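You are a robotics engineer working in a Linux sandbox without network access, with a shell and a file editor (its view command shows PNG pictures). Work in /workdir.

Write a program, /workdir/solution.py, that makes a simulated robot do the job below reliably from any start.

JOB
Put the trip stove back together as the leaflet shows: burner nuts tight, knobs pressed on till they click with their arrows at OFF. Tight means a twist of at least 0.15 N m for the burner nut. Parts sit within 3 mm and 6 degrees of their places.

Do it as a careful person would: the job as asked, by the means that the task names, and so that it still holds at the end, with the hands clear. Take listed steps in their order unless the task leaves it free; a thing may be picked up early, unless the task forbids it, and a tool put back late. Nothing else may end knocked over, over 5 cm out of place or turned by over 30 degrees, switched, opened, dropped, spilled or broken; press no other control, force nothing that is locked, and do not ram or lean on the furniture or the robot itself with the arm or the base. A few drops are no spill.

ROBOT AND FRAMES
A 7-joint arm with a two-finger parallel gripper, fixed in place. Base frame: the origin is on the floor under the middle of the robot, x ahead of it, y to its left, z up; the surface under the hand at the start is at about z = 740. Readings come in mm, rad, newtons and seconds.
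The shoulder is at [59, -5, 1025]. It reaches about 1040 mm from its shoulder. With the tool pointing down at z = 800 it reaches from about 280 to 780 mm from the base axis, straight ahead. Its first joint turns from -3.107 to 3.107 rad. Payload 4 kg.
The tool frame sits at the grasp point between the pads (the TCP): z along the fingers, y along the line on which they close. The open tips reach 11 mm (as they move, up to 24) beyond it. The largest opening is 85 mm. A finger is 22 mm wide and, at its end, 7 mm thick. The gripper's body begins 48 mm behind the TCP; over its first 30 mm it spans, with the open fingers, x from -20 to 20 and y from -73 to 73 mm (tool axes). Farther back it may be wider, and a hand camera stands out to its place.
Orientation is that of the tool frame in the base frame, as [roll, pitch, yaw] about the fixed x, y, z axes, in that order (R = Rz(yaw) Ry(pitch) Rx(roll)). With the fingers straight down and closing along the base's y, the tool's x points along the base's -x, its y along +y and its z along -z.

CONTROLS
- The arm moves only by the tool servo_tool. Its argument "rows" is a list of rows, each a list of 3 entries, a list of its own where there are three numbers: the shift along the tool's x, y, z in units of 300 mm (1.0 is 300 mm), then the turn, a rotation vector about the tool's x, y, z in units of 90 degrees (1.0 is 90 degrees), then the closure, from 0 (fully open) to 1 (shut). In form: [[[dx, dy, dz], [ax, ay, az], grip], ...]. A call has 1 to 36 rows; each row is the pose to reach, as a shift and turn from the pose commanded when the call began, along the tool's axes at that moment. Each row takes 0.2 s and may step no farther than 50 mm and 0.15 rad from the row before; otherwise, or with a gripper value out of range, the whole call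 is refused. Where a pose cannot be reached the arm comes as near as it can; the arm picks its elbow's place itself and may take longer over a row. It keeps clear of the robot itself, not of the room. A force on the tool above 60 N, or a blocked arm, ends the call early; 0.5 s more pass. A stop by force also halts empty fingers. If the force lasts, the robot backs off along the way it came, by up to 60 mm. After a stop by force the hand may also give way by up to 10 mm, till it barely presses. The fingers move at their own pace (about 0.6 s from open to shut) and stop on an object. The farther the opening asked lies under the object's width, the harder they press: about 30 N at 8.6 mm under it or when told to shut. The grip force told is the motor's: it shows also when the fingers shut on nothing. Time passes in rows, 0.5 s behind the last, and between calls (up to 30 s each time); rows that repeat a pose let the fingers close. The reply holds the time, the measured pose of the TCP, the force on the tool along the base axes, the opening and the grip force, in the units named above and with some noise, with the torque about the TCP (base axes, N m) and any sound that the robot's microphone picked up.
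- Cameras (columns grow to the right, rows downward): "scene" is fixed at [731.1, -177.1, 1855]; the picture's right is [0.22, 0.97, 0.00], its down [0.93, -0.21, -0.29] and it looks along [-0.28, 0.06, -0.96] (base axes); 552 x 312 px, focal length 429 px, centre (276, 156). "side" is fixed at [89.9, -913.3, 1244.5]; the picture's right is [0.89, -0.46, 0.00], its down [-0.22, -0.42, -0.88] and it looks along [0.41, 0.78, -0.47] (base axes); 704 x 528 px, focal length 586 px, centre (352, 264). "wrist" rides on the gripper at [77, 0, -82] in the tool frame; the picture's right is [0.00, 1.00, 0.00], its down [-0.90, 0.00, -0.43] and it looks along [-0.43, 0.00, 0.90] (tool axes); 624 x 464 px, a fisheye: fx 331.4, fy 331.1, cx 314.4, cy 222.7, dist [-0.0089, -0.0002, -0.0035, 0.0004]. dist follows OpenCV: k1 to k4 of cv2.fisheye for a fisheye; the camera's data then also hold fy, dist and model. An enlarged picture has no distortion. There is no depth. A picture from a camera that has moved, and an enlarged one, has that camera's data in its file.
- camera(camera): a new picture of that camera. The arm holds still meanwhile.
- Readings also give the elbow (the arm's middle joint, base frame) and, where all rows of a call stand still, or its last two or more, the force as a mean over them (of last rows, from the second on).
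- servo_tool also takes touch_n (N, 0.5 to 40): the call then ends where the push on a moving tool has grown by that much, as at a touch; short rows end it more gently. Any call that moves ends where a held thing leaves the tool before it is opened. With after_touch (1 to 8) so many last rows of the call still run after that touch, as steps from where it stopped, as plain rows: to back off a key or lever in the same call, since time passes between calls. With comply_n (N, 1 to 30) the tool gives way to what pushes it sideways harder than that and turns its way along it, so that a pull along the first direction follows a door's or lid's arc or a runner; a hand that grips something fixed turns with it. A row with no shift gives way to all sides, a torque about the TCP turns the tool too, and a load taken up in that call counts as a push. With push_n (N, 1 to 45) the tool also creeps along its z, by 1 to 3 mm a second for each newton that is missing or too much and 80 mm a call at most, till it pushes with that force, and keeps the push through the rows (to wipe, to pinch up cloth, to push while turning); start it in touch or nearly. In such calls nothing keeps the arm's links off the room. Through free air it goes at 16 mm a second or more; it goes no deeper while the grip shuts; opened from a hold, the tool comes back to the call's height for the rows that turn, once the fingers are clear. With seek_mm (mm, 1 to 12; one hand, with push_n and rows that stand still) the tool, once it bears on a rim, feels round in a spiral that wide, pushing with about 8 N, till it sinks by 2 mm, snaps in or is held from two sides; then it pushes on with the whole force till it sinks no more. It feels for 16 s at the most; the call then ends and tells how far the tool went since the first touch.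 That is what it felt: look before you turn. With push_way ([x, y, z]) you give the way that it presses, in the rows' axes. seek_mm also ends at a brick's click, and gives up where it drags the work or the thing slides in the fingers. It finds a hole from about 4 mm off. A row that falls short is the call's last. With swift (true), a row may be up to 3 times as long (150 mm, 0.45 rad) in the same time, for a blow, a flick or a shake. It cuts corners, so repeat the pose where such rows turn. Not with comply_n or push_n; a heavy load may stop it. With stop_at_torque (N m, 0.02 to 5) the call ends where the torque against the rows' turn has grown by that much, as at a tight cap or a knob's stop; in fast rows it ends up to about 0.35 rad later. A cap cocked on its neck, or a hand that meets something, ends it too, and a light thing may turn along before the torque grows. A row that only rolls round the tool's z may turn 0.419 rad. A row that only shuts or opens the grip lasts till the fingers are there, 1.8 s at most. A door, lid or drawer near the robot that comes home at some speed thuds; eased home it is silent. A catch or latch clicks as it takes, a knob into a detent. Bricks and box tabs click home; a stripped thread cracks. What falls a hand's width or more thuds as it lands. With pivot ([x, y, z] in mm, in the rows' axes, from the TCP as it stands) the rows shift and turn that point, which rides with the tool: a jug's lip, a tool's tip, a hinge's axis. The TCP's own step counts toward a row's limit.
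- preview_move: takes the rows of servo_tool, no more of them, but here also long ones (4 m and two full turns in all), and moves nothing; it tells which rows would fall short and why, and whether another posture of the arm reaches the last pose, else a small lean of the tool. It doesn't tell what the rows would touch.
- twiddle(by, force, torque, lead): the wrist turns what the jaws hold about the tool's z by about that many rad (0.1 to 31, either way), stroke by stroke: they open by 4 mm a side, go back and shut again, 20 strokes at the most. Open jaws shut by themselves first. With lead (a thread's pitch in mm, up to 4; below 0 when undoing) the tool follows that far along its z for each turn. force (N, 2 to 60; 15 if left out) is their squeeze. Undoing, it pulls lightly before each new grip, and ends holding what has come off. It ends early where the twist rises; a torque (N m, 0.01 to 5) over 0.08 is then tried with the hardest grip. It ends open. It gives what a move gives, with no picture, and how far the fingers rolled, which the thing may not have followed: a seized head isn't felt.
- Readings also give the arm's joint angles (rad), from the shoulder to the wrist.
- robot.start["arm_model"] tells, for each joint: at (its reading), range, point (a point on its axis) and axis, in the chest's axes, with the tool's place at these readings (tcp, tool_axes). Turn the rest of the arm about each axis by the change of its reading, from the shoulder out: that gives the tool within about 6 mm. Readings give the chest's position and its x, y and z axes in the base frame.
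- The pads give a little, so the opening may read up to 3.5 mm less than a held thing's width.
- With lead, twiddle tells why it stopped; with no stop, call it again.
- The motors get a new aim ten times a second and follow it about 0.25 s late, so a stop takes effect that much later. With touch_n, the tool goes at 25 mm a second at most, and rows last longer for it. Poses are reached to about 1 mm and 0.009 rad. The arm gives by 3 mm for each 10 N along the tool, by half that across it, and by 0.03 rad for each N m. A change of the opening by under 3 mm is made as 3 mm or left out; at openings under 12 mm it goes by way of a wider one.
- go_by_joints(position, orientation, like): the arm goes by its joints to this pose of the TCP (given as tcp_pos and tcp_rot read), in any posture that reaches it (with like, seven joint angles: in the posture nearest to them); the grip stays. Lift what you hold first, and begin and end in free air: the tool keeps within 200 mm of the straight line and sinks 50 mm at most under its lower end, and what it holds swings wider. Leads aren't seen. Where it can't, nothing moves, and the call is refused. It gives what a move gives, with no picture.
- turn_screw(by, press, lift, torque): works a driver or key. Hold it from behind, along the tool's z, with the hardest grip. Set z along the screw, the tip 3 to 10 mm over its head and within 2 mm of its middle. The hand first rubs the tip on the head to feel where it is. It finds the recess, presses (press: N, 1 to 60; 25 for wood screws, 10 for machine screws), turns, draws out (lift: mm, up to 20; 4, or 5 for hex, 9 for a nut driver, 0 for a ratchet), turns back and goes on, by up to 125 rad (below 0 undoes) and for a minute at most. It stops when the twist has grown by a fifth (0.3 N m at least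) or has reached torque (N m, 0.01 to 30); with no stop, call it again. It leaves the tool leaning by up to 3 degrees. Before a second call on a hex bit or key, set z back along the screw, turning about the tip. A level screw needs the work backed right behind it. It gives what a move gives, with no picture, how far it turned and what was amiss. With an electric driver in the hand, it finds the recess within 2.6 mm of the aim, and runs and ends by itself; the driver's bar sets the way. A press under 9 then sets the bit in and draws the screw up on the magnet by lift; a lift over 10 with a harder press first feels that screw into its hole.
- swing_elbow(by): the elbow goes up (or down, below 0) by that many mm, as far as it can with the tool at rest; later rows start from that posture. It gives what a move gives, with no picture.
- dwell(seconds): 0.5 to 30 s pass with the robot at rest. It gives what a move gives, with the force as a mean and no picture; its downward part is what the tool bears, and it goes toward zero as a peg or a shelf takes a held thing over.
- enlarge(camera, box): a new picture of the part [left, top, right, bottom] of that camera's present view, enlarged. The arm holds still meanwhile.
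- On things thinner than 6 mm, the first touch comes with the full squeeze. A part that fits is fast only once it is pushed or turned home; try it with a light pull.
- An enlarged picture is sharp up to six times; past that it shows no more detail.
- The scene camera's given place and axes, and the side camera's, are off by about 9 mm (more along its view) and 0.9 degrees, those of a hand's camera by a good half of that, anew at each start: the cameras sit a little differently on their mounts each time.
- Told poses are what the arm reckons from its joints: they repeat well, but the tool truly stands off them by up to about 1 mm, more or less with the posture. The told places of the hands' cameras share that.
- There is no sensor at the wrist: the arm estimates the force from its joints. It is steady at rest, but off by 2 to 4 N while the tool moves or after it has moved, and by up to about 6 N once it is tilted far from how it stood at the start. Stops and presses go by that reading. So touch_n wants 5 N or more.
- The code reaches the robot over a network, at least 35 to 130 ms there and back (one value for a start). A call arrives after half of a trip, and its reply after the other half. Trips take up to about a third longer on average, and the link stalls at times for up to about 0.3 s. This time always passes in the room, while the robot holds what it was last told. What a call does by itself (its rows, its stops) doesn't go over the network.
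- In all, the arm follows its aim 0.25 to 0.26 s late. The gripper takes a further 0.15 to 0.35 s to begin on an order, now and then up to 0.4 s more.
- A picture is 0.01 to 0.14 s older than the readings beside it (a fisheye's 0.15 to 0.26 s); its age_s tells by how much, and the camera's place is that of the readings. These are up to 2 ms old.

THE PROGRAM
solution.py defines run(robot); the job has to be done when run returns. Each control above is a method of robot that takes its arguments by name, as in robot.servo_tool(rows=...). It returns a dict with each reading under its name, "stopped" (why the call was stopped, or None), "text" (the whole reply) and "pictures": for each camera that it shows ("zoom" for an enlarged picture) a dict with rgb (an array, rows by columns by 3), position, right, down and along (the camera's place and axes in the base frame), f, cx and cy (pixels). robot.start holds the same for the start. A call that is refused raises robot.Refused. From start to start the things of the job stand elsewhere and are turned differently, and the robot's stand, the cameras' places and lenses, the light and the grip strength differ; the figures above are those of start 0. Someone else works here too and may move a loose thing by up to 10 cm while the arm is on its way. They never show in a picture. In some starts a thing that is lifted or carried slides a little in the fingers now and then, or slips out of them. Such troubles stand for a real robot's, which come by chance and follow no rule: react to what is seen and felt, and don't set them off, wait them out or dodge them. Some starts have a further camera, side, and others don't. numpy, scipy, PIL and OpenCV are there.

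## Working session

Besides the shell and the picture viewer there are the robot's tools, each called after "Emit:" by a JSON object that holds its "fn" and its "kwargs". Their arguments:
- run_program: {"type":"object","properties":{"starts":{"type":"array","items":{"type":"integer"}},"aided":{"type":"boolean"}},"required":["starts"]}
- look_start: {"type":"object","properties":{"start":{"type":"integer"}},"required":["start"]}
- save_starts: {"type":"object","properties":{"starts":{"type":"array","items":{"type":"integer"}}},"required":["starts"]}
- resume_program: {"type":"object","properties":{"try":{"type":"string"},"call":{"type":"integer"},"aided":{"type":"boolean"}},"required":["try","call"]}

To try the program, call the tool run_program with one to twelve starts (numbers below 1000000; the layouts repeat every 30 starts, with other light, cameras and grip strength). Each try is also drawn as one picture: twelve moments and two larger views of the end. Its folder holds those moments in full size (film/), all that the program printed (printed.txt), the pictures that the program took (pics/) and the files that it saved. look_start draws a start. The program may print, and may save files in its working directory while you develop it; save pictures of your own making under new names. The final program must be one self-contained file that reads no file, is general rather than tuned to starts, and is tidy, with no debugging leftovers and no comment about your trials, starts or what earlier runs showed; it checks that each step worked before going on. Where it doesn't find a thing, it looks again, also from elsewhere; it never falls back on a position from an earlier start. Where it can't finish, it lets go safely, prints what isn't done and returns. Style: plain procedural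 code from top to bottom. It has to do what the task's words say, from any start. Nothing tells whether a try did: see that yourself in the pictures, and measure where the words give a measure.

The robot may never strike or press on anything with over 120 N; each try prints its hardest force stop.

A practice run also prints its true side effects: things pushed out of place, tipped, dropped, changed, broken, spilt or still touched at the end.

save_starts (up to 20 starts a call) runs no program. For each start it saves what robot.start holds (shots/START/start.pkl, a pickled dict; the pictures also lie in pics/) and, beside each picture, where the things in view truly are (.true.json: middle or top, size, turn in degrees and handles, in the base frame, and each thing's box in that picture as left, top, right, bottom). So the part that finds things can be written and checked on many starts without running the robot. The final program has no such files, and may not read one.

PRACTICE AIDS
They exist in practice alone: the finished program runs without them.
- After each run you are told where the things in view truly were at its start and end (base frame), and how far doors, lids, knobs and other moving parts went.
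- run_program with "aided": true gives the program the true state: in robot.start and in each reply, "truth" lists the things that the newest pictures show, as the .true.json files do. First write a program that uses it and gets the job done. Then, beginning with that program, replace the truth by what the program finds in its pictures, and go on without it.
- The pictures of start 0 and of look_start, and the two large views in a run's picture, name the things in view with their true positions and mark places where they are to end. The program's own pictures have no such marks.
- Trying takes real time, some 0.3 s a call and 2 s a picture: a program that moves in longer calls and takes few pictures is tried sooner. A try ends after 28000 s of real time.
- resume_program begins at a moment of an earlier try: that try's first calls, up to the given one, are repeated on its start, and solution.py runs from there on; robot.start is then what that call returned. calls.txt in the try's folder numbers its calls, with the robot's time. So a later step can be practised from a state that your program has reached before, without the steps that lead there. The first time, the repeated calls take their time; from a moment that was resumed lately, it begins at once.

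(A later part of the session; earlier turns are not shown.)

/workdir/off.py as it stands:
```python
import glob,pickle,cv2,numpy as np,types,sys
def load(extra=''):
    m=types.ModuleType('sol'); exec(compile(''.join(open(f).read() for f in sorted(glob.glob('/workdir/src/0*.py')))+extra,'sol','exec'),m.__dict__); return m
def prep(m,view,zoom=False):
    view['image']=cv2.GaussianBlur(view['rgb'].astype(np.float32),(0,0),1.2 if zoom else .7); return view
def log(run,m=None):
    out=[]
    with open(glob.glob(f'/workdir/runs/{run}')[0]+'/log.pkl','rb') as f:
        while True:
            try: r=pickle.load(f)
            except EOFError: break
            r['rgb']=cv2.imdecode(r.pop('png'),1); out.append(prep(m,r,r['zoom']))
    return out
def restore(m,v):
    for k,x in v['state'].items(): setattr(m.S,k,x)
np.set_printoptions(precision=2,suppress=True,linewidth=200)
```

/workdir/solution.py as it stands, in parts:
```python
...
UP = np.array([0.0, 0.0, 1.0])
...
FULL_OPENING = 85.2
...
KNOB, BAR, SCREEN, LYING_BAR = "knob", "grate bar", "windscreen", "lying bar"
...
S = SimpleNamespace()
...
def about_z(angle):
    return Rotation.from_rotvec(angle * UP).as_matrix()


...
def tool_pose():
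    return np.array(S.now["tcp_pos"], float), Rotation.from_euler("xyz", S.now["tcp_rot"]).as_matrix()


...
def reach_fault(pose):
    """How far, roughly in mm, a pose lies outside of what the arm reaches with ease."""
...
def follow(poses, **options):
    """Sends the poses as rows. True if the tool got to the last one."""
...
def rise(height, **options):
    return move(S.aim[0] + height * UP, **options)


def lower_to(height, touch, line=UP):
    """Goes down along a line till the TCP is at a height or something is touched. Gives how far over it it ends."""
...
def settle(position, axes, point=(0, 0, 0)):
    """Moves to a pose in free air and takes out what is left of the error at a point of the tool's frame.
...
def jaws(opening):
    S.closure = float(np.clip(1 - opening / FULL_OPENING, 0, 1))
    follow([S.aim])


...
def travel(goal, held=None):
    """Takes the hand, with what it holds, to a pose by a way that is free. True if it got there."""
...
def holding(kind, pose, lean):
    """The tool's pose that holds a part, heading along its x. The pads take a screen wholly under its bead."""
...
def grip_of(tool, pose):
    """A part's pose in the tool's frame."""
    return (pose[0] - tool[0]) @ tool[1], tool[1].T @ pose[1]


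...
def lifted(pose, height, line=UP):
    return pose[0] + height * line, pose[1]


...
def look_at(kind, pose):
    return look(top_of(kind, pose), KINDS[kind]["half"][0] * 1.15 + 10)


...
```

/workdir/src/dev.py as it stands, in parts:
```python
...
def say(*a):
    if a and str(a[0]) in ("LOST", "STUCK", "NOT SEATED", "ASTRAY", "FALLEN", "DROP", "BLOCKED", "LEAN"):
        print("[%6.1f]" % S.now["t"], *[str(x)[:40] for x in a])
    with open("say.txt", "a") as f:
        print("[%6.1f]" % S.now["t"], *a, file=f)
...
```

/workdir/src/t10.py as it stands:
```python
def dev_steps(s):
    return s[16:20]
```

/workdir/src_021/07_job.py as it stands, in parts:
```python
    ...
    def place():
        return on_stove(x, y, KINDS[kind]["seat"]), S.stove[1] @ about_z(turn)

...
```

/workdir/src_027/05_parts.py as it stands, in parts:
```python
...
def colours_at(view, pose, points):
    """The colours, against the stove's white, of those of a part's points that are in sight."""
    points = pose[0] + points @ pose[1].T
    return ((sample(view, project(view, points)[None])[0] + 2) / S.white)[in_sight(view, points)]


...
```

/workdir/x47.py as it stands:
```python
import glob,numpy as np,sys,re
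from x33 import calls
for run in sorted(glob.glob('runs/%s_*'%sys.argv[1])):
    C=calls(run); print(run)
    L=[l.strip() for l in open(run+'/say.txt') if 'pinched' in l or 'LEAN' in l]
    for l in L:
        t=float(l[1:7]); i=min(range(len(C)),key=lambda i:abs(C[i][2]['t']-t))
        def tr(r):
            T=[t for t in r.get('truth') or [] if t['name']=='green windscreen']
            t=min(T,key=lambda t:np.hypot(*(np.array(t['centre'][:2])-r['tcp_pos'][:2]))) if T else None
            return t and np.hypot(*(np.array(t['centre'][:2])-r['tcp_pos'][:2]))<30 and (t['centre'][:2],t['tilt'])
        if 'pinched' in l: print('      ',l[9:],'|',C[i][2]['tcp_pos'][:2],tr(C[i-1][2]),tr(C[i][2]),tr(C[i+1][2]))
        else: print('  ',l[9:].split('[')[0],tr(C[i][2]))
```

```bash
cd /workdir && cat src/03_see.py && sed -n '1,175p' src/08_set.py
```

```text
# ---------------------------------------------------------------- pictures

def told_camera(picture):
    axes = np.column_stack([picture["right"], picture["down"], picture["along"]])
    return np.array(picture["position"], float), Rotation.from_matrix(axes).as_matrix()


def corrected(camera, fix):
    return camera[0] + camera[1] @ fix[:3], camera[1] @ Rotation.from_rotvec(fix[3:]).as_matrix()


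def camera_at(pose):
    return pose[0] + pose[1] @ S.mount[0], pose[1] @ S.mount[1]


def project(view, points, camera=None):
    """Array columns and rows at which points appear in a view."""
    eye, axes = camera or corrected(view["camera"], S.fix)
    x, y, z = np.moveaxis((points - eye) @ axes, -1, 0)
    if "dist" in view:
        radius = np.maximum(np.hypot(x, y), 1e-9)
        angle = np.arctan2(radius, z)
        scale = angle * np.polyval([*view["dist"][::-1], 1], angle ** 2) / radius
    else:
        scale = 1 / np.maximum(z, 1e-3)
    return np.stack([view["cx"] + view["f"] * x * scale, view["cy"] + view.get("fy", view["f"]) * y * scale], -1) - 0.5


def look(at=None, radius=0.0):
    """A picture of the hand's camera: all of it, or enlarged round a point."""
    if at is None:
        view = dict(S.robot.camera(camera="wrist")["pictures"]["wrist"])
    else:
        camera = corrected(camera_at(tool_pose()), S.fix)
        size = np.array(S.lens["rgb"].shape[1::-1])
        half = np.clip(S.lens["f"] * radius / np.linalg.norm(at - camera[0]), 55, size[1] / 2 - 1)
        middle = np.clip(project(S.lens, at, camera), half, size - half)
        box = [int(v) for v in (*(middle - half), *(middle + half))]
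        view = dict(S.robot.enlarge(camera="wrist", box=box)["pictures"]["zoom"])
    view.update(camera=told_camera(view), tool=tool_pose(), opening=S.now["grip_width"],
                image=cv2.GaussianBlur(view["rgb"].astype(np.float32), (0, 0), 0.7 if at is None else 1.2))
    return view


def sample(view, pixels):
    pixels = pixels.astype(np.float32)
    return cv2.remap(view["image"], pixels[..., 0], pixels[..., 1], cv2.INTER_LINEAR, borderMode=cv2.BORDER_REPLICATE)


def behind_hand(view, points):
    position, axes = view["tool"]
    eye = (corrected(view["camera"], S.fix)[0] - position) @ axes
    sight = (points - position) @ axes - eye
    half, tip = view["opening"] / 2, tip_length(view["opening"])
    hidden = np.zeros(points.shape[:-1], bool)
    for x in (21, 16, 12, 8, 4, 0, -4, -8, -12):
        share = (x - eye[0]) / np.minimum(sight[..., 0], -1e-6)
        y, z = abs(eye[1] + share * sight[..., 1]), eye[2] + share * sight[..., 2]
        outer = np.interp(tip - z, [0, 18, 36, 60], [half + 10, half + 13, half + 24, 85])
        hidden |= (share < 1) & (z < (tip + 2 if x <= 12 else tip - 36)) & (y < outer) & ((y > half - 1.5) | (z < -42))
    return hidden


def behind_stove(eye, points):
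    origin, axes = S.stove
    eye, points = (eye - origin) @ axes, (points - origin) @ axes
    crossing = points + (eye - points) * (points[..., 2] / (points[..., 2] - eye[2]))[..., None]
    return (points[..., 2] < -8) & (abs(crossing[..., 0]) < 212) & (abs(crossing[..., 1]) < 127)


def in_sight(view, points):
    eye, axes = corrected(view["camera"], S.fix)
    pixels = project(view, points)
    sight = points - eye
    seen = (pixels > 3).all(-1) & (pixels < np.array(view["rgb"].shape[1::-1]) - 4).all(-1)
    seen &= (sight @ axes[:, 2] > 0.55 * np.linalg.norm(sight, axis=-1)) & ~behind_hand(view, points)
    return seen if S.stove is None else seen & ~behind_stove(eye, points)


def plan_view(view, middle, half, cell):
    """A view redrawn on a level square: its points, their colours and which of them are in sight."""
    steps = np.arange(-int(half / cell), int(half / cell) + 1) * cell
    points = middle + np.stack([*np.meshgrid(steps, steps), np.zeros((len(steps),) * 2)], -1)
    return points, sample(view, project(view, points)), in_sight(view, points)


# ---------------------------------------------------------------- outlines
# An outline is an array of rows: a point on an edge, the level outward normal there, and the sort of
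# edge: any, one at a foot (seen only on the side that faces the camera), or one that is white inside.
ANY, FOOT, WHITE = 0, 1, 2


def circle(radius, z, sort=ANY):
    angles = np.linspace(0, 2 * np.pi, int(np.clip(4 * radius, 20, 96)), endpoint=False)
    x, y = np.cos(angles), np.sin(angles)
    return np.column_stack([radius * x, radius * y, 0 * x + z, x, y, 0 * x, 0 * x + sort])


def polygon(corners, z, spacing, sort=ANY):
    """The corners go round anticlockwise."""
    rows = []
    for a, b in zip(np.array(corners, float), np.roll(corners, -1, 0)):
        length = np.linalg.norm(b - a)
        for share in np.linspace(0, 1, max(6, int(length / spacing)) + 4)[2:-2]:
            rows.append([*(a + share * (b - a)), z, (b[1] - a[1]) / length, (a[0] - b[0]) / length, 0, sort])
    return np.array(rows)


def rectangle(x, y, z, spacing, sort=ANY):
    return polygon([(-x, -y), (x, -y), (x, y), (-x, y)], z, spacing, sort)


STOVE_OUTLINE = rectangle(208, 123, -1.4, 6, WHITE)


def edge_field(channels, seen, weak, power):
    """Unit complex numbers that point across the edges, faded out where these are weaker than weak.

    With power 1 they point to the darker side; power 2 doubles the angle, so that the side does not count."""
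    slopes = -(cv2.Sobel(channels, cv2.CV_32F, 1, 0) + 1j * cv2.Sobel(channels, cv2.CV_32F, 0, 1)) / 8
    field = np.atleast_3d(slopes ** power).mean(-1)
    return field / (abs(field) + weak ** power) * cv2.erode(seen.astype(np.uint8), np.ones((3, 3)))


def votes(field, outline, yaw, cell, power):
    """For each cell, the share of the outline that lies on edges if its middle is put there."""
    points = (outline[:, :3] @ about_z(yaw).T)[:, :2] / cell
    size = int(abs(points).max()) + 2
    kernel = np.zeros((2 * size + 1,) * 2, np.complex64)
    columns, rows = np.rint(points + size).astype(int).T
    normals = (outline[:, 3] + 1j * outline[:, 4]) * np.exp(1j * yaw)
    np.add.at(kernel, (rows, columns), normals ** power / len(outline))
    return sum(cv2.filter2D(part(field).astype(np.float32), -1, np.ascontiguousarray(part(kernel)),
                            borderType=cv2.BORDER_CONSTANT) for part in (np.real, np.imag))


def find_edges(view, outline, pose, reach):
    """Looks across an outline for the nearest clear edges, up to reach mm away.

    Gives the outline's points in sight, the pixels of their edges, the way across each in mm per pixel,
    and the contrast there."""
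    points, normals = pose[0] + outline[:, :3] @ pose[1].T, outline[:, 3:6] @ pose[1].T
    eye, axes = corrected(view["camera"], S.fix)
    distance = np.linalg.norm(eye - points, axis=1)
    seen = in_sight(view, points) & ((outline[:, 6] != FOOT) | (((eye - points) * normals).sum(1) > 0.05 * distance))
    if not seen.any():
        return outline[:0, :3], np.zeros((0, 2)), np.zeros((0, 2)), np.zeros(0)
    points, normals = points[seen], normals[seen]
    scale = view["f"] / (distance[seen] if "dist" in view else (points - eye) @ axes[:, 2])
    pixels = project(view, points)
    along = project(view, points + np.cross(pose[1][:, 2], normals) * 0.1) - pixels
    along /= np.linalg.norm(along, axis=1)[:, None]
    across = along[:, ::-1] * [-1, 1]
    count = int(2 * reach * scale.mean()) + 4
    steps = np.arange(-count, count + 1) * 0.5
    profile = sum(sample(view, (pixels + shift * along)[:, None] + steps[:, None] * across[:, None])
                  for shift in (-1.5, 0, 1.5)) / 3
    change = profile[:, :-2] - profile[:, 2:]
    slope = np.where(outline[seen, 6:] == WHITE, 1.7 * change[..., 2].clip(0), np.linalg.norm(change, axis=-1))
    peak = (slope[:, 1:-1] >= slope[:, 2:]) & (slope[:, 1:-1] >= slope[:, :-2])
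    best = (slope[:, 1:-1] * peak * np.exp(-(steps[2:-2] / steps[-1]) ** 2)).argmax(1) + 1
    index = np.arange(len(best))
    before, at, after = (slope[index, best + k] for k in (-1, 0, 1))
    offset = steps[best + 1] + 0.5 * np.clip(0.5 * (before - after) / np.minimum(before - 2 * at + after, -1e-6), -1, 1)
    contrast = at * peak[index, best - 1] / (profile[index, best + 1].mean(-1) + 30)
    return outline[seen, :3], pixels + offset[:, None] * across, across / scale[:, None], contrast


def misfit(view, edges, pose, camera=None):
    points, pixels, across, _ = edges
    return ((project(view, pose[0] + points @ pose[1].T, camera) - pixels) * across).sum(1)


def clear_edges(view, outline, pose, reach):
    edges = find_edges(view, outline, pose, reach)
    return [values[edges[3] > 0.04] for values in edges]


def shifted(pose, change):
    return pose[0] + pose[1] @ change[:3], pose[1] @ Rotation.from_rotvec(change[3:]).as_matrix()


def fit(views, outline, pose, slack, reaches):
    """Moves a pose till the outline lies on the edges of the views. slack: how far it may well be off,
    in its own axes (three shifts, three turns); 0 holds a value fast."""
    slack, amounts = np.array(slack, float), np.zeros(6)
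    cameras = [corrected(view["camera"], S.fix) for view in views]

    def errors(values, found):
        moved = shifted(pose, values * slack)
        misfits = [misfit(view, edges, moved, camera) for view, edges, camera in zip(views, found, cameras)]
        return np.concatenate(misfits + [0.3 * values])

    for reach in reaches:
        found = [clear_edges(view, outline, shifted(pose, amounts * slack), reach) for view in views]
        if sum(len(edges[0]) for edges in found) < 8:
            break
        amounts = least_squares(errors, amounts, args=(found,), loss="cauchy", f_scale=max(0.2, reach / 3),
                                max_nfev=20).x
    return shifted(pose, amounts * slack)


def support(view, outline, pose, tolerance=0.5):
    """The share of an outline that is in sight, and the share of that which lies on edges."""
    edges = find_edges(view, outline, pose, 1.5 * tolerance)
    if len(edges[0]) < 8:
        return 0.0, 0.0
    on_edge = (abs(misfit(view, edges, pose)) < tolerance) & (edges[3] > 0.04)
    return len(on_edge) / (len(outline) - (outline[:, 6] == FOOT).sum() / 2), on_edge.mean()


def agreement(views, outline, pose, tolerance):
    """How well an outline lies on the edges of all views, from 0 to 1. Of three, two have to show it."""
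    shares, goods = np.transpose([support(view, outline, pose, tolerance) for view in views])
    return shares @ goods / max(shares.sum(), 0.75 * len(views) - 0.74)


def best_fit(views, outline, pose, starts, slack, tolerance):
    """The best of the fits that begin at some shifts from a pose, and how well it agrees."""
    poses = [fit(views, outline, shifted(pose, np.r_[start, 0, 0, 0.0]), slack, (2.5, 1.2, 0.6)) for start in starts]
    scores = [agreement(views, outline, pose, tolerance) for pose in poses]
    return poses[int(np.argmax(scores))], max(scores)


# ---------------------------------------------------------------- setting a part in

def held_pose(held):
    position, axes = tool_pose()
    return position + axes @ held["grip"][0], axes @ held["grip"][1]


def measure_round(held):
    """Looks at a round part in the hand and corrects its pose in the tool's frame."""
    kind, known = held["kind"], held_pose(held)
    view, outline = look_at(kind, known), OUTLINES[kind]
    expected = known[0], view["tool"][1] @ FLIP @ Rotation.from_rotvec([0, held["pitch"], 0]).as_matrix()
    aside, down = [(0, 0, 0), (-3, 0, 0), (3, 0, 0)], [(0, 0, 0), (-2, 0, -3), (-4, 0, -6)]
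    level, level_score = best_fit([view], outline, expected, aside, (3, 1, 0, 0, 0, 0), 0.3)
    slid, slid_score = best_fit([view], outline, level, down, (4, 1, 4, 0, 0.08, 0), 0.3)
    shift, turn = grip_of(expected, slid)
    moved = slid_score > level_score + 0.08 and (abs(shift[2]) > 2.5 or abs(turn[0, 2]) > 0.07)
    say("in hand", kind, grip_of(expected, level)[0], "%.2f" % level_score, shift, "%.1f %.2f" % (np.degrees(turn[0, 2]), slid_score), "MOVED" * bool(moved))
    if max(level_score, slid_score) < 0.4:
        return
    pose = slid if moved else level
    if moved:
        held["pitch"] += np.arcsin(turn[0, 2])
    held["grip"] = grip_of(view["tool"], (pose[0], pose[1] @ expected[1].T @ known[1]))
    held["grip"][0][1] = 0


def measure_end(held, starts):
    """Looks where the end of a held bar or screen is and corrects its pose in the tool's frame."""
    kind, known = held["kind"], held_pose(held)
    outline, forward = OUTLINES[kind], np.sign(held["grip"][1][0, 0])
    end = outline[outline[:, 0] * forward > KINDS[kind]["half"][0] - 18]
    view = look(top_of(kind, known) + forward * KINDS[kind]["half"][0] * known[1][:, 0], 25)
    pose, score = best_fit([view], end, known, [(x, 0, 0) for x in starts], (2, 1, 0, 0, 0, 0), 0.4)
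    say("end", kind, grip_of(known, pose)[0], "%.2f" % score)
    if score > 0.6:
        held["grip"][0][0] = grip_of(view["tool"], pose)[0][0]


def grip_anew(held):
    """Stands a bar or a screen on the bare top between the burners and takes it again, which levels it
    and takes out a slide."""
    kind, heading = held["kind"], back_heading()
    spot = on_stove(0, -15), about_z(heading if held["grip"][1][0, 0] > 0 else heading + np.pi)
    goal = carrying(spot, held["grip"])
    if not travel(lifted(goal, depth_of(kind) + 14), held):
        return
    gap = lower_to(goal[0][2] - 5, 16)
    if not in_hand(kind):
        return
    move([*S.aim[0][:2], tool_pose()[0][2] - 0.5])
    jaws(KINDS[kind]["width"] + 6)
    lower_to(holding(kind, spot, -held["pitch"])[0][2], 7)
    jaws(0)
    pause()
    old = held["grip"][0].copy()
    held["grip"][0][2] += (held_pose(held)[0][2] - spot[0][2]) / np.cos(held["pitch"])
    measure_end(held, (0, -4, 4, -8, 8))
    say("stood gap %.1f" % gap, old, held["grip"][0], S.now["grip_width"])


def insert(held):
    """Lowers a held part on to its place. Gives how far over its seat it has come to rest, or None if it
    does not go in or has left the hand."""
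    kind, racked, placed = held["kind"], held["kind"] in RACKED, held["placed"]
    entry = KINDS[kind]["entry"]
    for attempt, offset in enumerate([(0, 0), (0, 0), (1.4, 0), (-1.4, 0), (0, 1.6), (0, -1.6), (0, 0)]):
        if racked and (attempt or held["fallen"] or kind == SCREEN and S.now["grip_width"] > 4.5 or dev_force(kind, attempt)):
            grip_anew(held)
        aim = on_stove(*(placed[0] + placed[1] @ [*offset, 0])), S.stove[1] @ placed[1]
        arrived = in_hand(kind) and travel(lifted(carrying(aim, held["grip"]), entry + depth_of(kind) + 8), held)
        if not in_hand(kind):
            return None
        if not arrived or not attempt and not stove_in_place(held):
            say("ASTRAY", arrived, S.now["stopped"])
            find_stove_again(held)
            continue
        measure_end(held, (0,)) if racked else measure_round(held)
        goal = carrying(aim, held["grip"])
        if racked:
            move(*lifted(goal, entry + depth_of(kind) + 6))
            lower_to(goal[0][2] + entry + 8, 7)
        if not S.now["stopped"]:
            settle(*lifted(goal, entry + (8 if racked else depth_of(kind) + 6)), held["grip"][0] * racked)
            say("settled", grip_of(aim, held_pose(held))[0], np.degrees(Rotation.from_matrix(grip_of(aim, held_pose(held))[1]).as_rotvec()))
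            lower_to(goal[0][2] - 4, 12 if racked else 8)
        gap = tool_pose()[0][2] - goal[0][2]
        say("insert", kind, offset, "gap %.1f" % gap, (tool_pose()[0] - goal[0])[:2], S.now["ft_force"], S.now["grip_width"], (S.now["stopped"] or "")[:20])
        if kind == NUT and 7.5 < gap < 14 and in_hand(kind):
            follow([S.aim] * 4, push_n=10, seek_mm=4)
            gap = tool_pose()[0][2] - goal[0][2]
            say("seek", "gap %.1f" % gap, (tool_pose()[0] - goal[0])[:2], S.now["stopped"])
        if not in_hand(kind):
            return None
        if gap < {NUT: 7.5, BAR: 9, SCREEN: 15}.get(kind, 5):
            return gap
        rise(entry + 10, step=10)
    return None


def twiddle(by, torque):
    """Turns the nut between the jaws. Gives how far the fingers rolled."""
    S.now = S.robot.twiddle(by=by, force=15, torque=torque, lead=1)
    S.aim, S.closure = tool_pose(), 1 - S.now["grip_width"] / FULL_OPENING
    say("twiddle", by, torque, S.now["tcp_pos"], S.now["tcp_rot"], S.now["text"].split("1.0]]")[-1].replace("\n", " | "))
    return S.now["fingers rolled"]


def tighten(place, gap):
    """Runs a nut that sits on its stud down the thread and draws it tight. True if it stopped as a tight one does."""
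    S.closure = 1 - (KINDS[NUT]["width"] + 9) / FULL_OPENING
    tool = holding(NUT, (place[0] + (gap + 1.5) * UP, about_z(back_heading())), 0)
    travel(lifted(tool, 30))
    settle(*lifted(tool, 14))
    settle(*tool)
    turned, tight = 0.0, False
    for _ in range(6):
        rolled = twiddle(float(np.clip(41 - turned, 4, 14)), 0.2)
        turned += rolled
        tight = bool(S.now["stopped"]) and (turned > 33 or rolled < 0.5)
        if tight:
            twiddle(1.5, 0.4)
            break
        settle(np.array([*tool[0][:2], tool[0][2] - min(turned, 39) / (2 * np.pi)]), S.aim[1])
    rise(25)
    move(*lifted(tool, 40))
    pause()
    return tight


def arrow_error(place):
    """How far the arrow of the knob at a place is turned from OFF."""
    view = look_at(KNOB, place)
    pose = arrow_pose(view, fit([view], OUTLINES[KNOB], place, (1, 1, 2, 0, 0, 0), (2.5, 1.2, 0.6)))
    say("arrow %.1f" % np.degrees(wrap(yaw_of(pose[1]) - yaw_of(place[1]))))
    return wrap(yaw_of(pose[1]) - yaw_of(place[1]))


def press_knob(place):
    """Takes a knob that sits on its stem by the rib, turns its arrow to OFF and presses it on. True if it clicked."""
    off = yaw_of(place[1])
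    down = place[0] + (15.5 + tip_length(10)) * UP
    for _ in range(6):
        S.closure = 1 - 22 / FULL_OPENING
        travel((down + 30 * UP, attitude(off)))
        error = arrow_error(place)
        heading, turn = off + wrap(2 * error) / 2, np.clip(error, -1, 1)
        settle(down + 18 * UP, attitude(heading))
        if lower_to(down[2], 7) < 4:
            jaws(0)
        say("rib", S.now["grip_width"], tool_pose()[0] - down, S.now["ft_force"])
        if abs(S.now["grip_width"] - 10) < 2:
            move(S.aim[0], attitude(heading - turn))
            for force in (12, 24, 32, 40) if turn == error else ():
                follow([S.aim] * 6, push_n=force)
                say("press", force, tool_pose()[0] - down, S.now["ft_force"], S.now["text"].split("heard")[1:])
                if "heard" in S.now["text"]:
                    jaws(22)
                    rise(45)
                    pause()
                    catch_up()
                    return abs(arrow_error(place)) < np.radians(5)
        jaws(22)
        rise(45)
        pause()
        catch_up()
    return False


def straighten(place):
    """Looks whether the screen at a place leans in its slot, and if so draws it upright by its bead."""
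    ways = [holding(SCREEN, (place[0] + 33 * UP, place[1] @ about_z(turn)), lean)
            for lean in sorted(np.arange(-0.48, 0.41, 0.04), key=abs) for turn in (0, np.pi)]
```

```bash
cd /workdir && grep -n "def colours_at" -A10 src/*.py; grep -n "def seen_near" -A32 src/*.py; grep -n "def look_at" -A8 src/*.py
cat > x50.py <<'E'
import off,numpy as np,cv2,sys,glob,pickle,os
m=off.load('\ndef say(*a): pass\n')
D=pickle.load(open('leans.pkl','rb'))
D=sorted([d for d in D if d[3]],key=lambda d:d[3][0]); print(len(D))
ys=np.arange(-11,11.01,.25)
for run,v,pl,T in D:
    off.restore(m,v); off.prep(m,v,True)
    c=np.array([np.median(m.colours_at(v,pl,np.array([[x,y,105] for x in range(-80,81,5)])),0) for y in ys])
    g=np.log(c[:,1]/c[:,0]); o=[]
    for w in (17,21,25):
        f=np.convolve(g,np.ones(w)/w,'valid'); o.append(ys[w//2+f.argmax()])
    g2=np.log(c[:,1]**2/c[:,0]/c[:,2])/2
    for w in (21,):
        f2=np.convolve(g2,np.ones(w)/w,'valid'); o.append(ys[w//2+f2.argmax()])
    print(run,'%5.1f tilt %s'%T,'cam %.1f'%((v['camera'][0]-pl[0])@pl[1][:,1]),np.array(o),'%.2f %.2f | %.2f %.2f'%(f.max(),f.min(),f2.max(),f2.min()))
E
python3 x50.py
```

```text
src/05_parts.py:30:def colours_at(view, pose, points):
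src/05_parts.py-31-    """The colours, against the stove's white, of those of a part's points that are in sight."""
src/05_parts.py-32-    points = pose[0] + points @ pose[1].T
src/05_parts.py-33-    return ((sample(view, project(view, points)[None])[0] + 2) / S.white)[in_sight(view, points)]
src/05_parts.py-34-
src/05_parts.py-35-
src/05_parts.py-36-def right_colour(view, kind, pose):
src/05_parts.py-37-    rim, inward = RIMS[kind], KINDS[kind]["half"][1] * (1 if kind in RACKED else 0.3)
src/05_parts.py-38-    colours = colours_at(view, pose, rim[:, :3] - inward * rim[:, 3:6])
src/05_parts.py-39-    if not len(colours):
src/05_parts.py-40-        return False
src/07_take.py:83:def seen_near(kind, pose, thorough=False):
src/07_take.py-84-    """The pose of a part that stands at about a pose, or None. thorough: judged from three sides."""
src/07_take.py-85-    starts = [(0, y, 0) for y in ((0, -3, 3) if kind in RACKED else (0,))]
src/07_take.py-86-    if thorough:
src/07_take.py-87-        views = look_about(top_of(kind, pose), 220, KINDS[kind]["half"][0] * 1.15 + 10)
src/07_take.py-88-        starts += [(0, y, z) for y, z in ((0, 4), (-6, 0), (6, 0))]
src/07_take.py-89-        slack = (2, 2, 3, 0, 0.02, 0.02) if kind in RACKED else (2, 2, 3, 0.03, 0.03, 0)
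src/07_take.py-90-    else:
src/07_take.py-91-        views = [look_at(kind, pose)]
src/07_take.py-92-        slack = (2, 2, 0, 0, 0, 0.01) if kind in RACKED else (2, 2, 1, 0, 0, 0)
src/07_take.py-93-    seen, score = best_fit(views, OUTLINES[kind], pose, starts, slack, 0.8 if thorough else 0.6)
src/07_take.py-94-    say("there", kind, thorough, grip_of(pose, seen)[0], "%.2f" % score)
src/07_take.py-95-    return seen if score > (0.55 if thorough else 0.4) else None
src/07_take.py-96-
src/07_take.py-97-
src/07_take.py-98-def is_there(kind, pose, thorough=False):
src/07_take.py-99-    """Looks whether a part stands at a pose. A bar or a screen may lean a little in its sockets or its slot."""
src/07_take.py-100-    seen = seen_near(kind, pose, thorough)
src/07_take.py-101-    return seen is not None and (abs(grip_of(pose, seen)[0]) < [3, 6 if kind in RACKED else 3, 3.5]).all()
src/07_take.py-102-
src/07_take.py-103-
src/07_take.py-104-def make_room(part, opening):
src/07_take.py-105-    """With the open fingers round a screen's bead, tips it in its slot away from a close neighbour."""
src/07_take.py-106-    across = part["pose"][1][:, 1]
src/07_take.py-107-    gaps = [(other["pose"][0] - part["pose"][0]) @ across
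src/07_take.py-108-            for other in S.loose if other["kind"] == SCREEN and other is not part]
src/07_take.py-109-    shift = sum(np.sign(gap) * np.clip(34 + opening / 2 - abs(gap), 0, 7) for gap in gaps)
src/07_take.py-110-    say("room", np.array(gaps), shift)
src/07_take.py-111-    if abs(shift) > 1:
src/07_take.py-112-        lower_to(S.aim[0][2] - 28, 7)
src/07_take.py-113-        move(S.aim[0] - shift * across)
src/07_take.py-114-
src/07_take.py-115-
src/07_take.py:9:def look_at(kind, pose):
src/07_take.py-10-    return look(top_of(kind, pose), KINDS[kind]["half"][0] * 1.15 + 10)
src/07_take.py-11-
src/07_take.py-12-
src/07_take.py-13-def in_hand(kind):
src/07_take.py-14-    """Whether the shut jaws are on a part of a kind. If they seem not to be, they are read once more at rest."""
src/07_take.py-15-    def felt():
src/07_take.py-16-        width = S.now["grip_width"]
src/07_take.py-17-        return abs(width - KINDS[kind]["width"]) < 3.5 and width > 1.5 and S.now["grip_force"] > 8
64
028_start6  -3.2 tilt 3 cam 0.5 [-4.5  -4.75 -5.   -4.25] 0.14 -0.20 | 0.18 0.03
028_start6  -3.2 tilt 3 cam -0.2 [-5.   -5.   -5.   -4.75] 0.14 -0.21 | 0.20 0.01
028_start6  -3.2 tilt 3 cam 0.1 [-5.   -5.25 -5.25 -4.75] 0.14 -0.22 | 0.19 0.04
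028_start24  -3.2 tilt 3 cam -0.4 [-6.   -6.25 -6.5  -5.5 ] 0.18 -0.33 | 0.22 -0.01
028_start24  -3.2 tilt 3 cam -0.5 [-6.75 -7.   -7.   -6.25] 0.18 -0.35 | 0.23 0.02
028_start2  -2.7 tilt 2 cam -0.5 [-5.   -5.   -5.25 -4.5 ] 0.12 -0.24 | 0.19 0.02
028_start2  -2.7 tilt 3 cam -0.6 [-5.   -5.   -5.25 -4.75] 0.11 -0.28 | 0.19 0.03
028_start6  -2.2 tilt 2 cam 1.2 [-3.75 -4.   -3.75 -3.75] 0.13 -0.16 | 0.20 -0.02
028_start2  -2.0 tilt 2 cam 0.3 [-4.25 -4.5  -4.75 -4.25] 0.12 -0.29 | 0.19 0.03
028_start24  -2.0 tilt 3 cam -0.1 [-3.75 -3.75 -3.75 -3.5 ] 0.19 -0.22 | 0.17 0.02
028_start24  -2.0 tilt 3 cam -0.2 [-5.   -5.   -4.75 -4.75] 0.26 -0.12 | 0.26 0.01
028_start14  -1.4 tilt 1 cam -1.9 [-2.5  -2.75 -2.75 -2.5 ] 0.20 -0.40 | 0.22 -0.01
028_start14  -1.4 tilt 1 cam -0.7 [-2.75 -2.75 -2.75 -2.5 ] 0.21 -0.40 | 0.23 0.00
028_start15  -1.3 tilt 1 cam -3.1 [-2.75 -2.75 -2.75 -2.5 ] 0.18 -0.33 | 0.22 0.00
028_start2  -1.1 tilt 3 cam -0.1 [-4.   -4.   -4.   -3.75] 0.18 -0.31 | 0.19 0.02
028_start2  -1.1 tilt 3 cam -0.5 [-4.75 -4.75 -4.5  -4.5 ] 0.22 -0.12 | 0.23 0.04
028_start2  -1.1 tilt 3 cam 0.2 [-4.25 -4.   -4.   -3.75] 0.21 -0.11 | 0.23 0.03
028_start2  -1.1 tilt 3 cam 0.5 [-4.5  -4.5  -4.25 -4.25] 0.21 -0.11 | 0.24 0.03
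028_start6  -1.0 tilt 2 cam -1.2 [-3.5 -3.5 -3.5 -3.5] 0.18 -0.30 | 0.18 0.02
028_start6  -1.0 tilt 2 cam 0.0 [-2.25 -2.25 -2.   -2.  ] 0.24 -0.06 | 0.22 0.00
028_start14  -0.8 tilt 1 cam -0.4 [-1. -1. -1. -1.] 0.21 -0.13 | 0.19 0.01
028_start14  -0.8 tilt 1 cam -0.1 [-1. -1. -1. -1.] 0.25 -0.23 | 0.24 -0.04
028_start4  -0.5 tilt 0 cam -0.5 [-0.5  -0.75 -1.    0.  ] 0.18 -0.45 | 0.21 0.00
028_start4  -0.5 tilt 0 cam 0.3 [-0.25 -0.25 -0.5   0.  ] 0.19 -0.44 | 0.22 -0.03
028_start3  -0.1 tilt 2 cam 0.5 [-2.25 -2.25 -2.25 -2.  ] 0.20 -0.11 | 0.19 0.00
028_start3  -0.1 tilt 2 cam 1.2 [-2.25 -2.25 -2.   -2.25] 0.24 -0.20 | 0.22 -0.02
028_start22  -0.1 tilt 0 cam 0.7 [-1.   -1.   -1.25 -0.75] 0.17 -0.27 | 0.21 -0.02
028_start22  -0.1 tilt 0 cam -0.0 [-0.75 -0.75 -1.   -0.75] 0.13 -0.28 | 0.18 -0.02
028_start15  -0.1 tilt 0 cam -1.0 [-0.25 -0.25 -0.25 -0.25] 0.22 -0.16 | 0.23 -0.02
028_start15  -0.1 tilt 0 cam -0.3 [-0.25 -0.25  0.   -0.5 ] 0.21 -0.16 | 0.22 0.00
028_start15   0.1 tilt 1 cam -1.2 [-1.25 -1.25 -1.25 -1.25] 0.26 -0.26 | 0.26 -0.01
028_start3   0.2 tilt 0 cam -0.8 [-1.   -0.75 -1.25 -0.75] 0.19 -0.37 | 0.24 -0.01
028_start3   0.2 tilt 0 cam -1.0 [-0.5  -0.5  -0.75 -0.5 ] 0.20 -0.39 | 0.24 -0.03
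028_start4   0.3 tilt 1 cam -1.2 [-0.5 -0.5 -0.5 -0.5] 0.28 -0.28 | 0.26 -0.01
028_start22   0.5 tilt 0 cam 0.2 [-0.5  -0.5  -0.25 -1.  ] 0.22 -0.17 | 0.22 -0.02
028_start22   0.5 tilt 0 cam -0.2 [-0.5  -0.5  -0.25 -0.5 ] 0.21 -0.17 | 0.19 0.01
028_start14   0.6 tilt 0 cam -1.5 [0.25 0.   0.25 0.  ] 0.22 -0.12 | 0.22 0.01
028_start14   0.6 tilt 0 cam -0.7 [0.   0.   0.25 0.25] 0.22 -0.13 | 0.23 0.01
028_start24   0.7 tilt 0 cam -0.6 [-0.25  0.    0.   -0.5 ] 0.21 -0.19 | 0.22 0.02
028_start24   0.7 tilt 0 cam -0.7 [-0.25 -0.5  -0.25 -0.75] 0.20 -0.18 | 0.21 0.02
028_start6   0.7 tilt 0 cam -0.1 [1.75 2.   2.25 1.25] 0.17 -0.18 | 0.20 0.01
028_start6   0.7 tilt 0 cam -0.2 [1.5  1.75 2.   1.  ] 0.17 -0.18 | 0.19 0.01
028_start2   0.8 tilt 0 cam -0.3 [0.25 0.25 0.75 0.  ] 0.16 -0.16 | 0.19 0.01
028_start2   0.8 tilt 0 cam -0.5 [0.   0.25 0.5  0.  ] 0.17 -0.16 | 0.19 0.02
028_start6   0.8 tilt 1 cam 1.3 [2.5  2.5  2.5  2.75] 0.15 -0.14 | 0.21 -0.04
028_start2   0.8 tilt 1 cam 1.3 [1.   0.75 0.75 0.75] 0.13 -0.24 | 0.18 -0.02
028_start22   0.8 tilt 0 cam -0.3 [0.75 1.   0.75 1.  ] 0.17 -0.22 | 0.17 0.01
028_start22   0.8 tilt 0 cam -0.0 [0.25 0.5  0.75 0.5 ] 0.20 -0.22 | 0.19 -0.07
028_start24   1.0 tilt 0 cam 0.2 [0.25 0.25 0.25 0.25] 0.24 -0.12 | 0.22 -0.01
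028_start15   1.5 tilt 3 cam -0.9 [3.5  3.25 2.75 3.75] 0.21 -0.19 | 0.24 -0.01
028_start15   1.5 tilt 3 cam -0.7 [3.75 3.5  3.   4.  ] 0.20 -0.10 | 0.22 -0.03
028_start15   1.5 tilt 3 cam -0.9 [4.25 4.25 3.75 4.5 ] 0.21 -0.08 | 0.24 -0.03
028_start15   1.5 tilt 3 cam -1.4 [4.   3.75 3.5  4.25] 0.20 -0.08 | 0.23 -0.03
028_start15   1.5 tilt 2 cam -2.0 [3.   3.   2.75 3.25] 0.19 -0.14 | 0.22 -0.02
028_start2   1.7 tilt 1 cam 0.9 [2.   1.75 2.   1.75] 0.19 -0.17 | 0.20 -0.08
028_start15   2.2 tilt 2 cam -1.3 [3.75 3.75 3.75 4.25] 0.20 -0.08 | 0.21 -0.00
028_start15   2.2 tilt 2 cam -0.9 [4.25 4.25 4.25 4.5 ] 0.24 -0.10 | 0.24 -0.02
028_start4   2.3 tilt 3 cam 0.1 [5.75 5.75 6.   5.5 ] 0.24 -0.14 | 0.24 0.03
028_start4   2.3 tilt 3 cam -0.0 [6.   5.75 6.   5.5 ] 0.23 -0.14 | 0.24 0.03
028_start4   2.3 tilt 3 cam -0.4 [5.25 5.25 5.25 5.  ] 0.23 -0.13 | 0.24 0.03
028_start3   2.4 tilt 3 cam -1.4 [5.5  5.5  5.75 5.25] 0.22 -0.13 | 0.23 0.02
028_start3   2.4 tilt 3 cam -1.5 [5.25 5.5  5.5  5.25] 0.23 -0.13 | 0.24 0.02
028_start4   3.3 tilt 2 cam -0.9 [4.25 4.25 4.25 4.5 ] 0.21 -0.05 | 0.19 0.01
028_start4   3.3 tilt 2 cam -0.5 [5.   5.   5.   5.25] 0.29 -0.03 | 0.27 -0.02
```

```bash
cd /workdir && cp -r src src_028 && python3 - <<'E'
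s=open('src/08_set.py').read()
i=s.index('def straighten(place):')
s=s[:i]+'''def lean_of(place):
    """How far aside of its place the green bead of a mounted screen is seen from straight above."""
    view, shifts = look_at(SCREEN, place), np.arange(-11, 11.1, 0.25)
    lines = [colours_at(view, place, np.array([[x, y, 105] for x in range(-80, 81, 5)])) for y in shifts]
    green = [np.median(np.log(colours) @ [-1, 2, -1]) if len(colours) else 0.0 for colours in lines]
    return shifts[10 + np.convolve(green, np.ones(21), "valid").argmax()]


def straighten(place):
    """Looks whether the screen at a place leans in its slot, and if so rocks it upright by its bead.
    True if it stands upright in the end."""
    ways = [holding(SCREEN, (place[0] + 33 * UP, place[1] @ about_z(turn)), lean)
            for lean in sorted(np.arange(-0.48, 0.41, 0.04), key=abs) for turn in (0, np.pi)]
    pinch = min(ways, key=lambda pose: reach_fault(pose) + reach_fault(lifted(pose, 50)))
    S.closure = 1 - 26 / FULL_OPENING
    for attempt in range(5):
        travel(lifted(pinch, 50))
        lean = lean_of(place)
        say("LEAN", attempt, "%.1f" % lean, S.now["tcp_rot"])
        if abs(lean) < 2.5:
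            return True
        if attempt < 4 and settle(*lifted(pinch, 22)) and lower_to(pinch[0][2], 7) < 4:
            settle(*pinch)
            jaws(0)
            away = -np.sign(lean) * place[1][:, 1]
            follow([lifted(pinch, shift, away) for shift in (1.5, 3, 3, 3, 1.5, 0.5, 0.5)])
            say("pinched", S.now["grip_width"], grip_of(place, tool_pose())[0], S.now["ft_force"])
            jaws(26)
        rise(50)
    return False
'''
open('src/08_set.py','w').write(s)
E
cat src/0*.py src/dev.py src/t10.py > solution.py; python3 -c "import ast;ast.parse(open('solution.py').read())"; grep -n "def lifted" -A3 src/*.py; grep -n "def holding" -A12 src/*.py; python3 x47.py 028 | head -90
```

```text
src/06_plan.py:128:def lifted(pose, height, line=UP):
src/06_plan.py-129-    return pose[0] + height * line, pose[1]
src/06_plan.py-130-
src/06_plan.py-131-
src/06_plan.py:108:def holding(kind, pose, lean):
src/06_plan.py-109-    """The tool's pose that holds a part, heading along its x. The pads take a screen wholly under its bead."""
src/06_plan.py-110-    spec, axes = KINDS[kind], pose[1] @ attitude(0, lean)
src/06_plan.py-111-    aside = np.clip(20 * lean, -4, 4) if spec["height"] < 12 else 0
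src/06_plan.py-112-    corner = 11 * abs(np.sin(lean)) * (-1 if kind == SCREEN else 1)
src/06_plan.py-113-    tips = pose[0] + pose[1] @ [-aside, 0, spec["tips"] + corner]
src/06_plan.py-114-    return tips - axes[:, 2] * tip_length(spec["width"]), axes
src/06_plan.py-115-
src/06_plan.py-116-
src/06_plan.py-117-def grip_of(tool, pose):
src/06_plan.py-118-    """A part's pose in the tool's frame."""
src/06_plan.py-119-    return (pose[0] - tool[0]) @ tool[1], tool[1].T @ pose[1]
src/06_plan.py-120-
runs/028_start14
   LEAN 0 True 0.1  ([555.0, -354.0], 0)
   LEAN 0 True 1.3  False
   LEAN 0 True -1.1  ([658.0, -57.0], 1)
   LEAN 0 True -2.3  ([557.0, 45.0], 1)
runs/028_start15
   LEAN 0 True -0.4  ([617.0, 191.0], 0)
   LEAN 0 True 5.1  False
       pinched 6.1 [  0.16  -0.52 117.52] [-0.8, 1.0, -0.9] | [606.4, 334.6] False False False
   LEAN 1 True 4.6  False
       pinched 6.1 [ -0.26  -1.41 117.72] [-0.4, -0.4, -0.4] | [605.5, 334.2] False False False
   LEAN 2 True -1.6  False
   LEAN 0 True 4.5  ([460.0, 466.0], 2)
       pinched 6.1 [ -0.13  -0.97 118.12] [-0.5, -0.1, -0.9] | [458.2, 463.3] ([460.0, 466.0], 2) ([459.0, 464.0], 1) ([459.0, 464.0], 1)
   LEAN 1 True -1.3  ([459.0, 464.0], 1)
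   LEAN 0 True 4.0  ([314.0, 456.0], 3)
       pinched 6.1 [ -0.4   -0.57 117.42] [-1.3, -1.6, -1.3] | [314.8, 453.8] ([314.0, 456.0], 3) ([315.0, 454.0], 0) ([314.0, 456.0], 3)
   LEAN 1 True 4.8  ([314.0, 456.0], 3)
       pinched 6.1 [ -0.04  -1.44 117.72] [-1.8, 1.0, -1.2] | [315.7, 453.5] ([314.0, 456.0], 3) ([316.0, 454.0], 0) ([314.0, 456.0], 3)
   LEAN 2 True 4.3  ([314.0, 456.0], 3)
       pinched 6.1 [  0.16  -1.67 118.02] [-0.4, 0.5, -0.6] | [316.0, 453.5] ([314.0, 456.0], 3) ([316.0, 454.0], 1) ([314.0, 456.0], 2)
   LEAN 3 True 3.5  ([314.0, 456.0], 2)
       pinched 6.1 [ -0.09  -2.29 117.72] [-0.3, -0.5, -1.3] | [316.3, 452.9] ([314.0, 456.0], 2) ([316.0, 454.0], 1) ([316.0, 454.0], 1)
   LEAN 4 True -2.3  ([316.0, 454.0], 1)
runs/028_start2
   LEAN 0 True -0.2  ([590.0, 224.0], 0)
   LEAN 0 True -2.4  False
   LEAN 0 True -4.7  ([444.0, 502.0], 3)
       pinched 6.1 [  0.16   0.58 118.22] [0.3, 0.6, 0.1] | [445.1, 503.3] ([444.0, 502.0], 3) ([445.0, 503.0], 0) ([444.0, 502.0], 3)
   LEAN 1 True -4.1  ([444.0, 502.0], 3)
       pinched 6.1 [  0.53   1.07 117.52] [0.4, -0.7, 0.9] | [445.7, 503.4] ([444.0, 502.0], 3) ([445.0, 504.0], 0) ([444.0, 502.0], 3)
   LEAN 2 True -4.7  ([444.0, 502.0], 3)
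       pinched 6.1 [  0.77   2.27 117.42] [2.3, -0.8, 0.8] | [446.7, 504.1] ([444.0, 502.0], 3) ([446.0, 504.0], 1) ([446.0, 504.0], 1)
   LEAN 3 True 1.8  ([446.0, 504.0], 1)
   LEAN 0 True -4.8  ([302.0, 498.0], 3)
       pinched 6.1 [  0.39   0.52 118.22] [-1.1, -1.0, 0.1] | [299.9, 500.5] ([302.0, 498.0], 3) ([300.0, 500.0], 0) ([301.0, 498.0], 2)
   LEAN 1 True -4.2  ([301.0, 498.0], 2)
       pinched 6.1 [ -0.24   1.17 117.32] [1.1, -0.4, 1.0] | [299.0, 500.5] ([301.0, 498.0], 2) ([299.0, 500.0], 1) ([299.0, 500.0], 1)
   LEAN 2 True 1.1  ([299.0, 500.0], 1)
runs/028_start22
   LEAN 0 True -0.7  ([617.0, 186.0], 0)
   LEAN 0 True 0.6  False
   LEAN 0 True 0.8  ([469.0, 464.0], 0)
   LEAN 0 True -0.7  ([324.0, 459.0], 0)
runs/028_start24
   LEAN 0 True -0.4  ([571.0, -203.0], 0)
   LEAN 0 True -4.2  False
       pinched 6.1 [  0.27   0.82 117.67] [0.2, 0.3, 0.2] | [675.8, -104.6] False False False
   LEAN 1 True -4.8  False
       pinched 6.1 [ -0.24   1.2  117.77] [0.6, -0.5, 0.3] | [676.2, -104.1] False False False
   LEAN 2 True -4.4  False
       pinched 6.1 [  0.14   1.72 117.57] [1.2, 1.6, 0.4] | [676.7, -104.5] False False False
   LEAN 3 True -4.4  False
       pinched 6.1 [  0.12   2.51 117.67] [-0.5, 0.8, 1.1] | [677.5, -104.5] False False False
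   LEAN 4 True -4.0  False
   LEAN 0 True -5.2  ([679.0, 91.0], 3)
       pinched 6.1 [ -0.02   0.89 118.07] [0.2, 0.3, 1.4] | [681.9, 91.6] ([679.0, 91.0], 3) ([682.0, 91.0], 0) ([682.0, 91.0], 0)
   LEAN 1 True 0.1  ([682.0, 91.0], 0)
   LEAN 0 True -1.0  ([582.0, 194.0], 3)
runs/028_start3
   LEAN 0 True -0.6  ([523.0, -288.0], 3)
   LEAN 0 True 0.6  False
   LEAN 0 True -2.2  ([642.0, 1.0], 2)
   LEAN 0 True -0.3  ([547.0, 110.0], 0)
runs/028_start4
   LEAN 0 True 3.4  ([487.0, -342.0], 3)
       pinched 6.0 [ -0.05  -0.69 117.67] [1.5, -0.2, 0.2] | [486.8, -345.0] ([487.0, -342.0], 3) ([487.0, -345.0], 0) ([487.0, -342.0], 3)
   LEAN 1 True -0.8  ([487.0, -342.0], 3)
   LEAN 0 True 2.8  False
       pinched 6.0 [  0.04  -0.77 117.57] [2.0, -0.1, -0.4] | [591.1, -244.9] False False False
   LEAN 1 True 2.4  False
   LEAN 0 True 5.2  ([601.0, -50.0], 2)
       pinched 6.0 [ -0.45  -0.79 118.37] [2.1, -0.4, -0.7] | [596.9, -48.5] ([601.0, -50.0], 2) ([598.0, -50.0], 1) ([598.0, -50.0], 1)
   LEAN 1 True -0.5  ([598.0, -50.0], 1)
   LEAN 0 True 0.1  ([499.0, 56.0], 0)
runs/028_start6
   LEAN 0 True 1.2  ([534.0, -257.0], 0)
   LEAN 0 True -0.8  False
   LEAN 0 True -2.5  ([640.0, 38.0], 2)
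   LEAN 0 True -4.8  ([541.0, 140.0], 3)
       pinched 6.0 [ -0.07   0.39 117.43] [-0.5, 0.0, 0.7] | [540.7, 143.6] ([541.0, 140.0], 3) ([541.0, 143.0], 0) ([541.0, 140.0], 3)
   LEAN 1 True -5.0  ([541.0, 140.0], 3)
       pinched 6.0 [ -0.28   0.98 117.33] [-0.9, -0.4, 0.5] | [540.5, 144.2] ([541.0, 140.0], 3) ([541.0, 143.0], 1) ([541.0, 141.0], 2)
   LEAN 2 True -3.8  ([541.0, 141.0], 2)
       pinched 6.0 [ -0.09   1.59 117.73] [-1.9, -1.0, 0.7] | [540.7, 144.8] ([541.0, 141.0], 2) ([541.0, 144.0], 1) ([541.0, 144.0], 1)
   LEAN 3 True 2.5  ([541.0, 144.0], 1)
```

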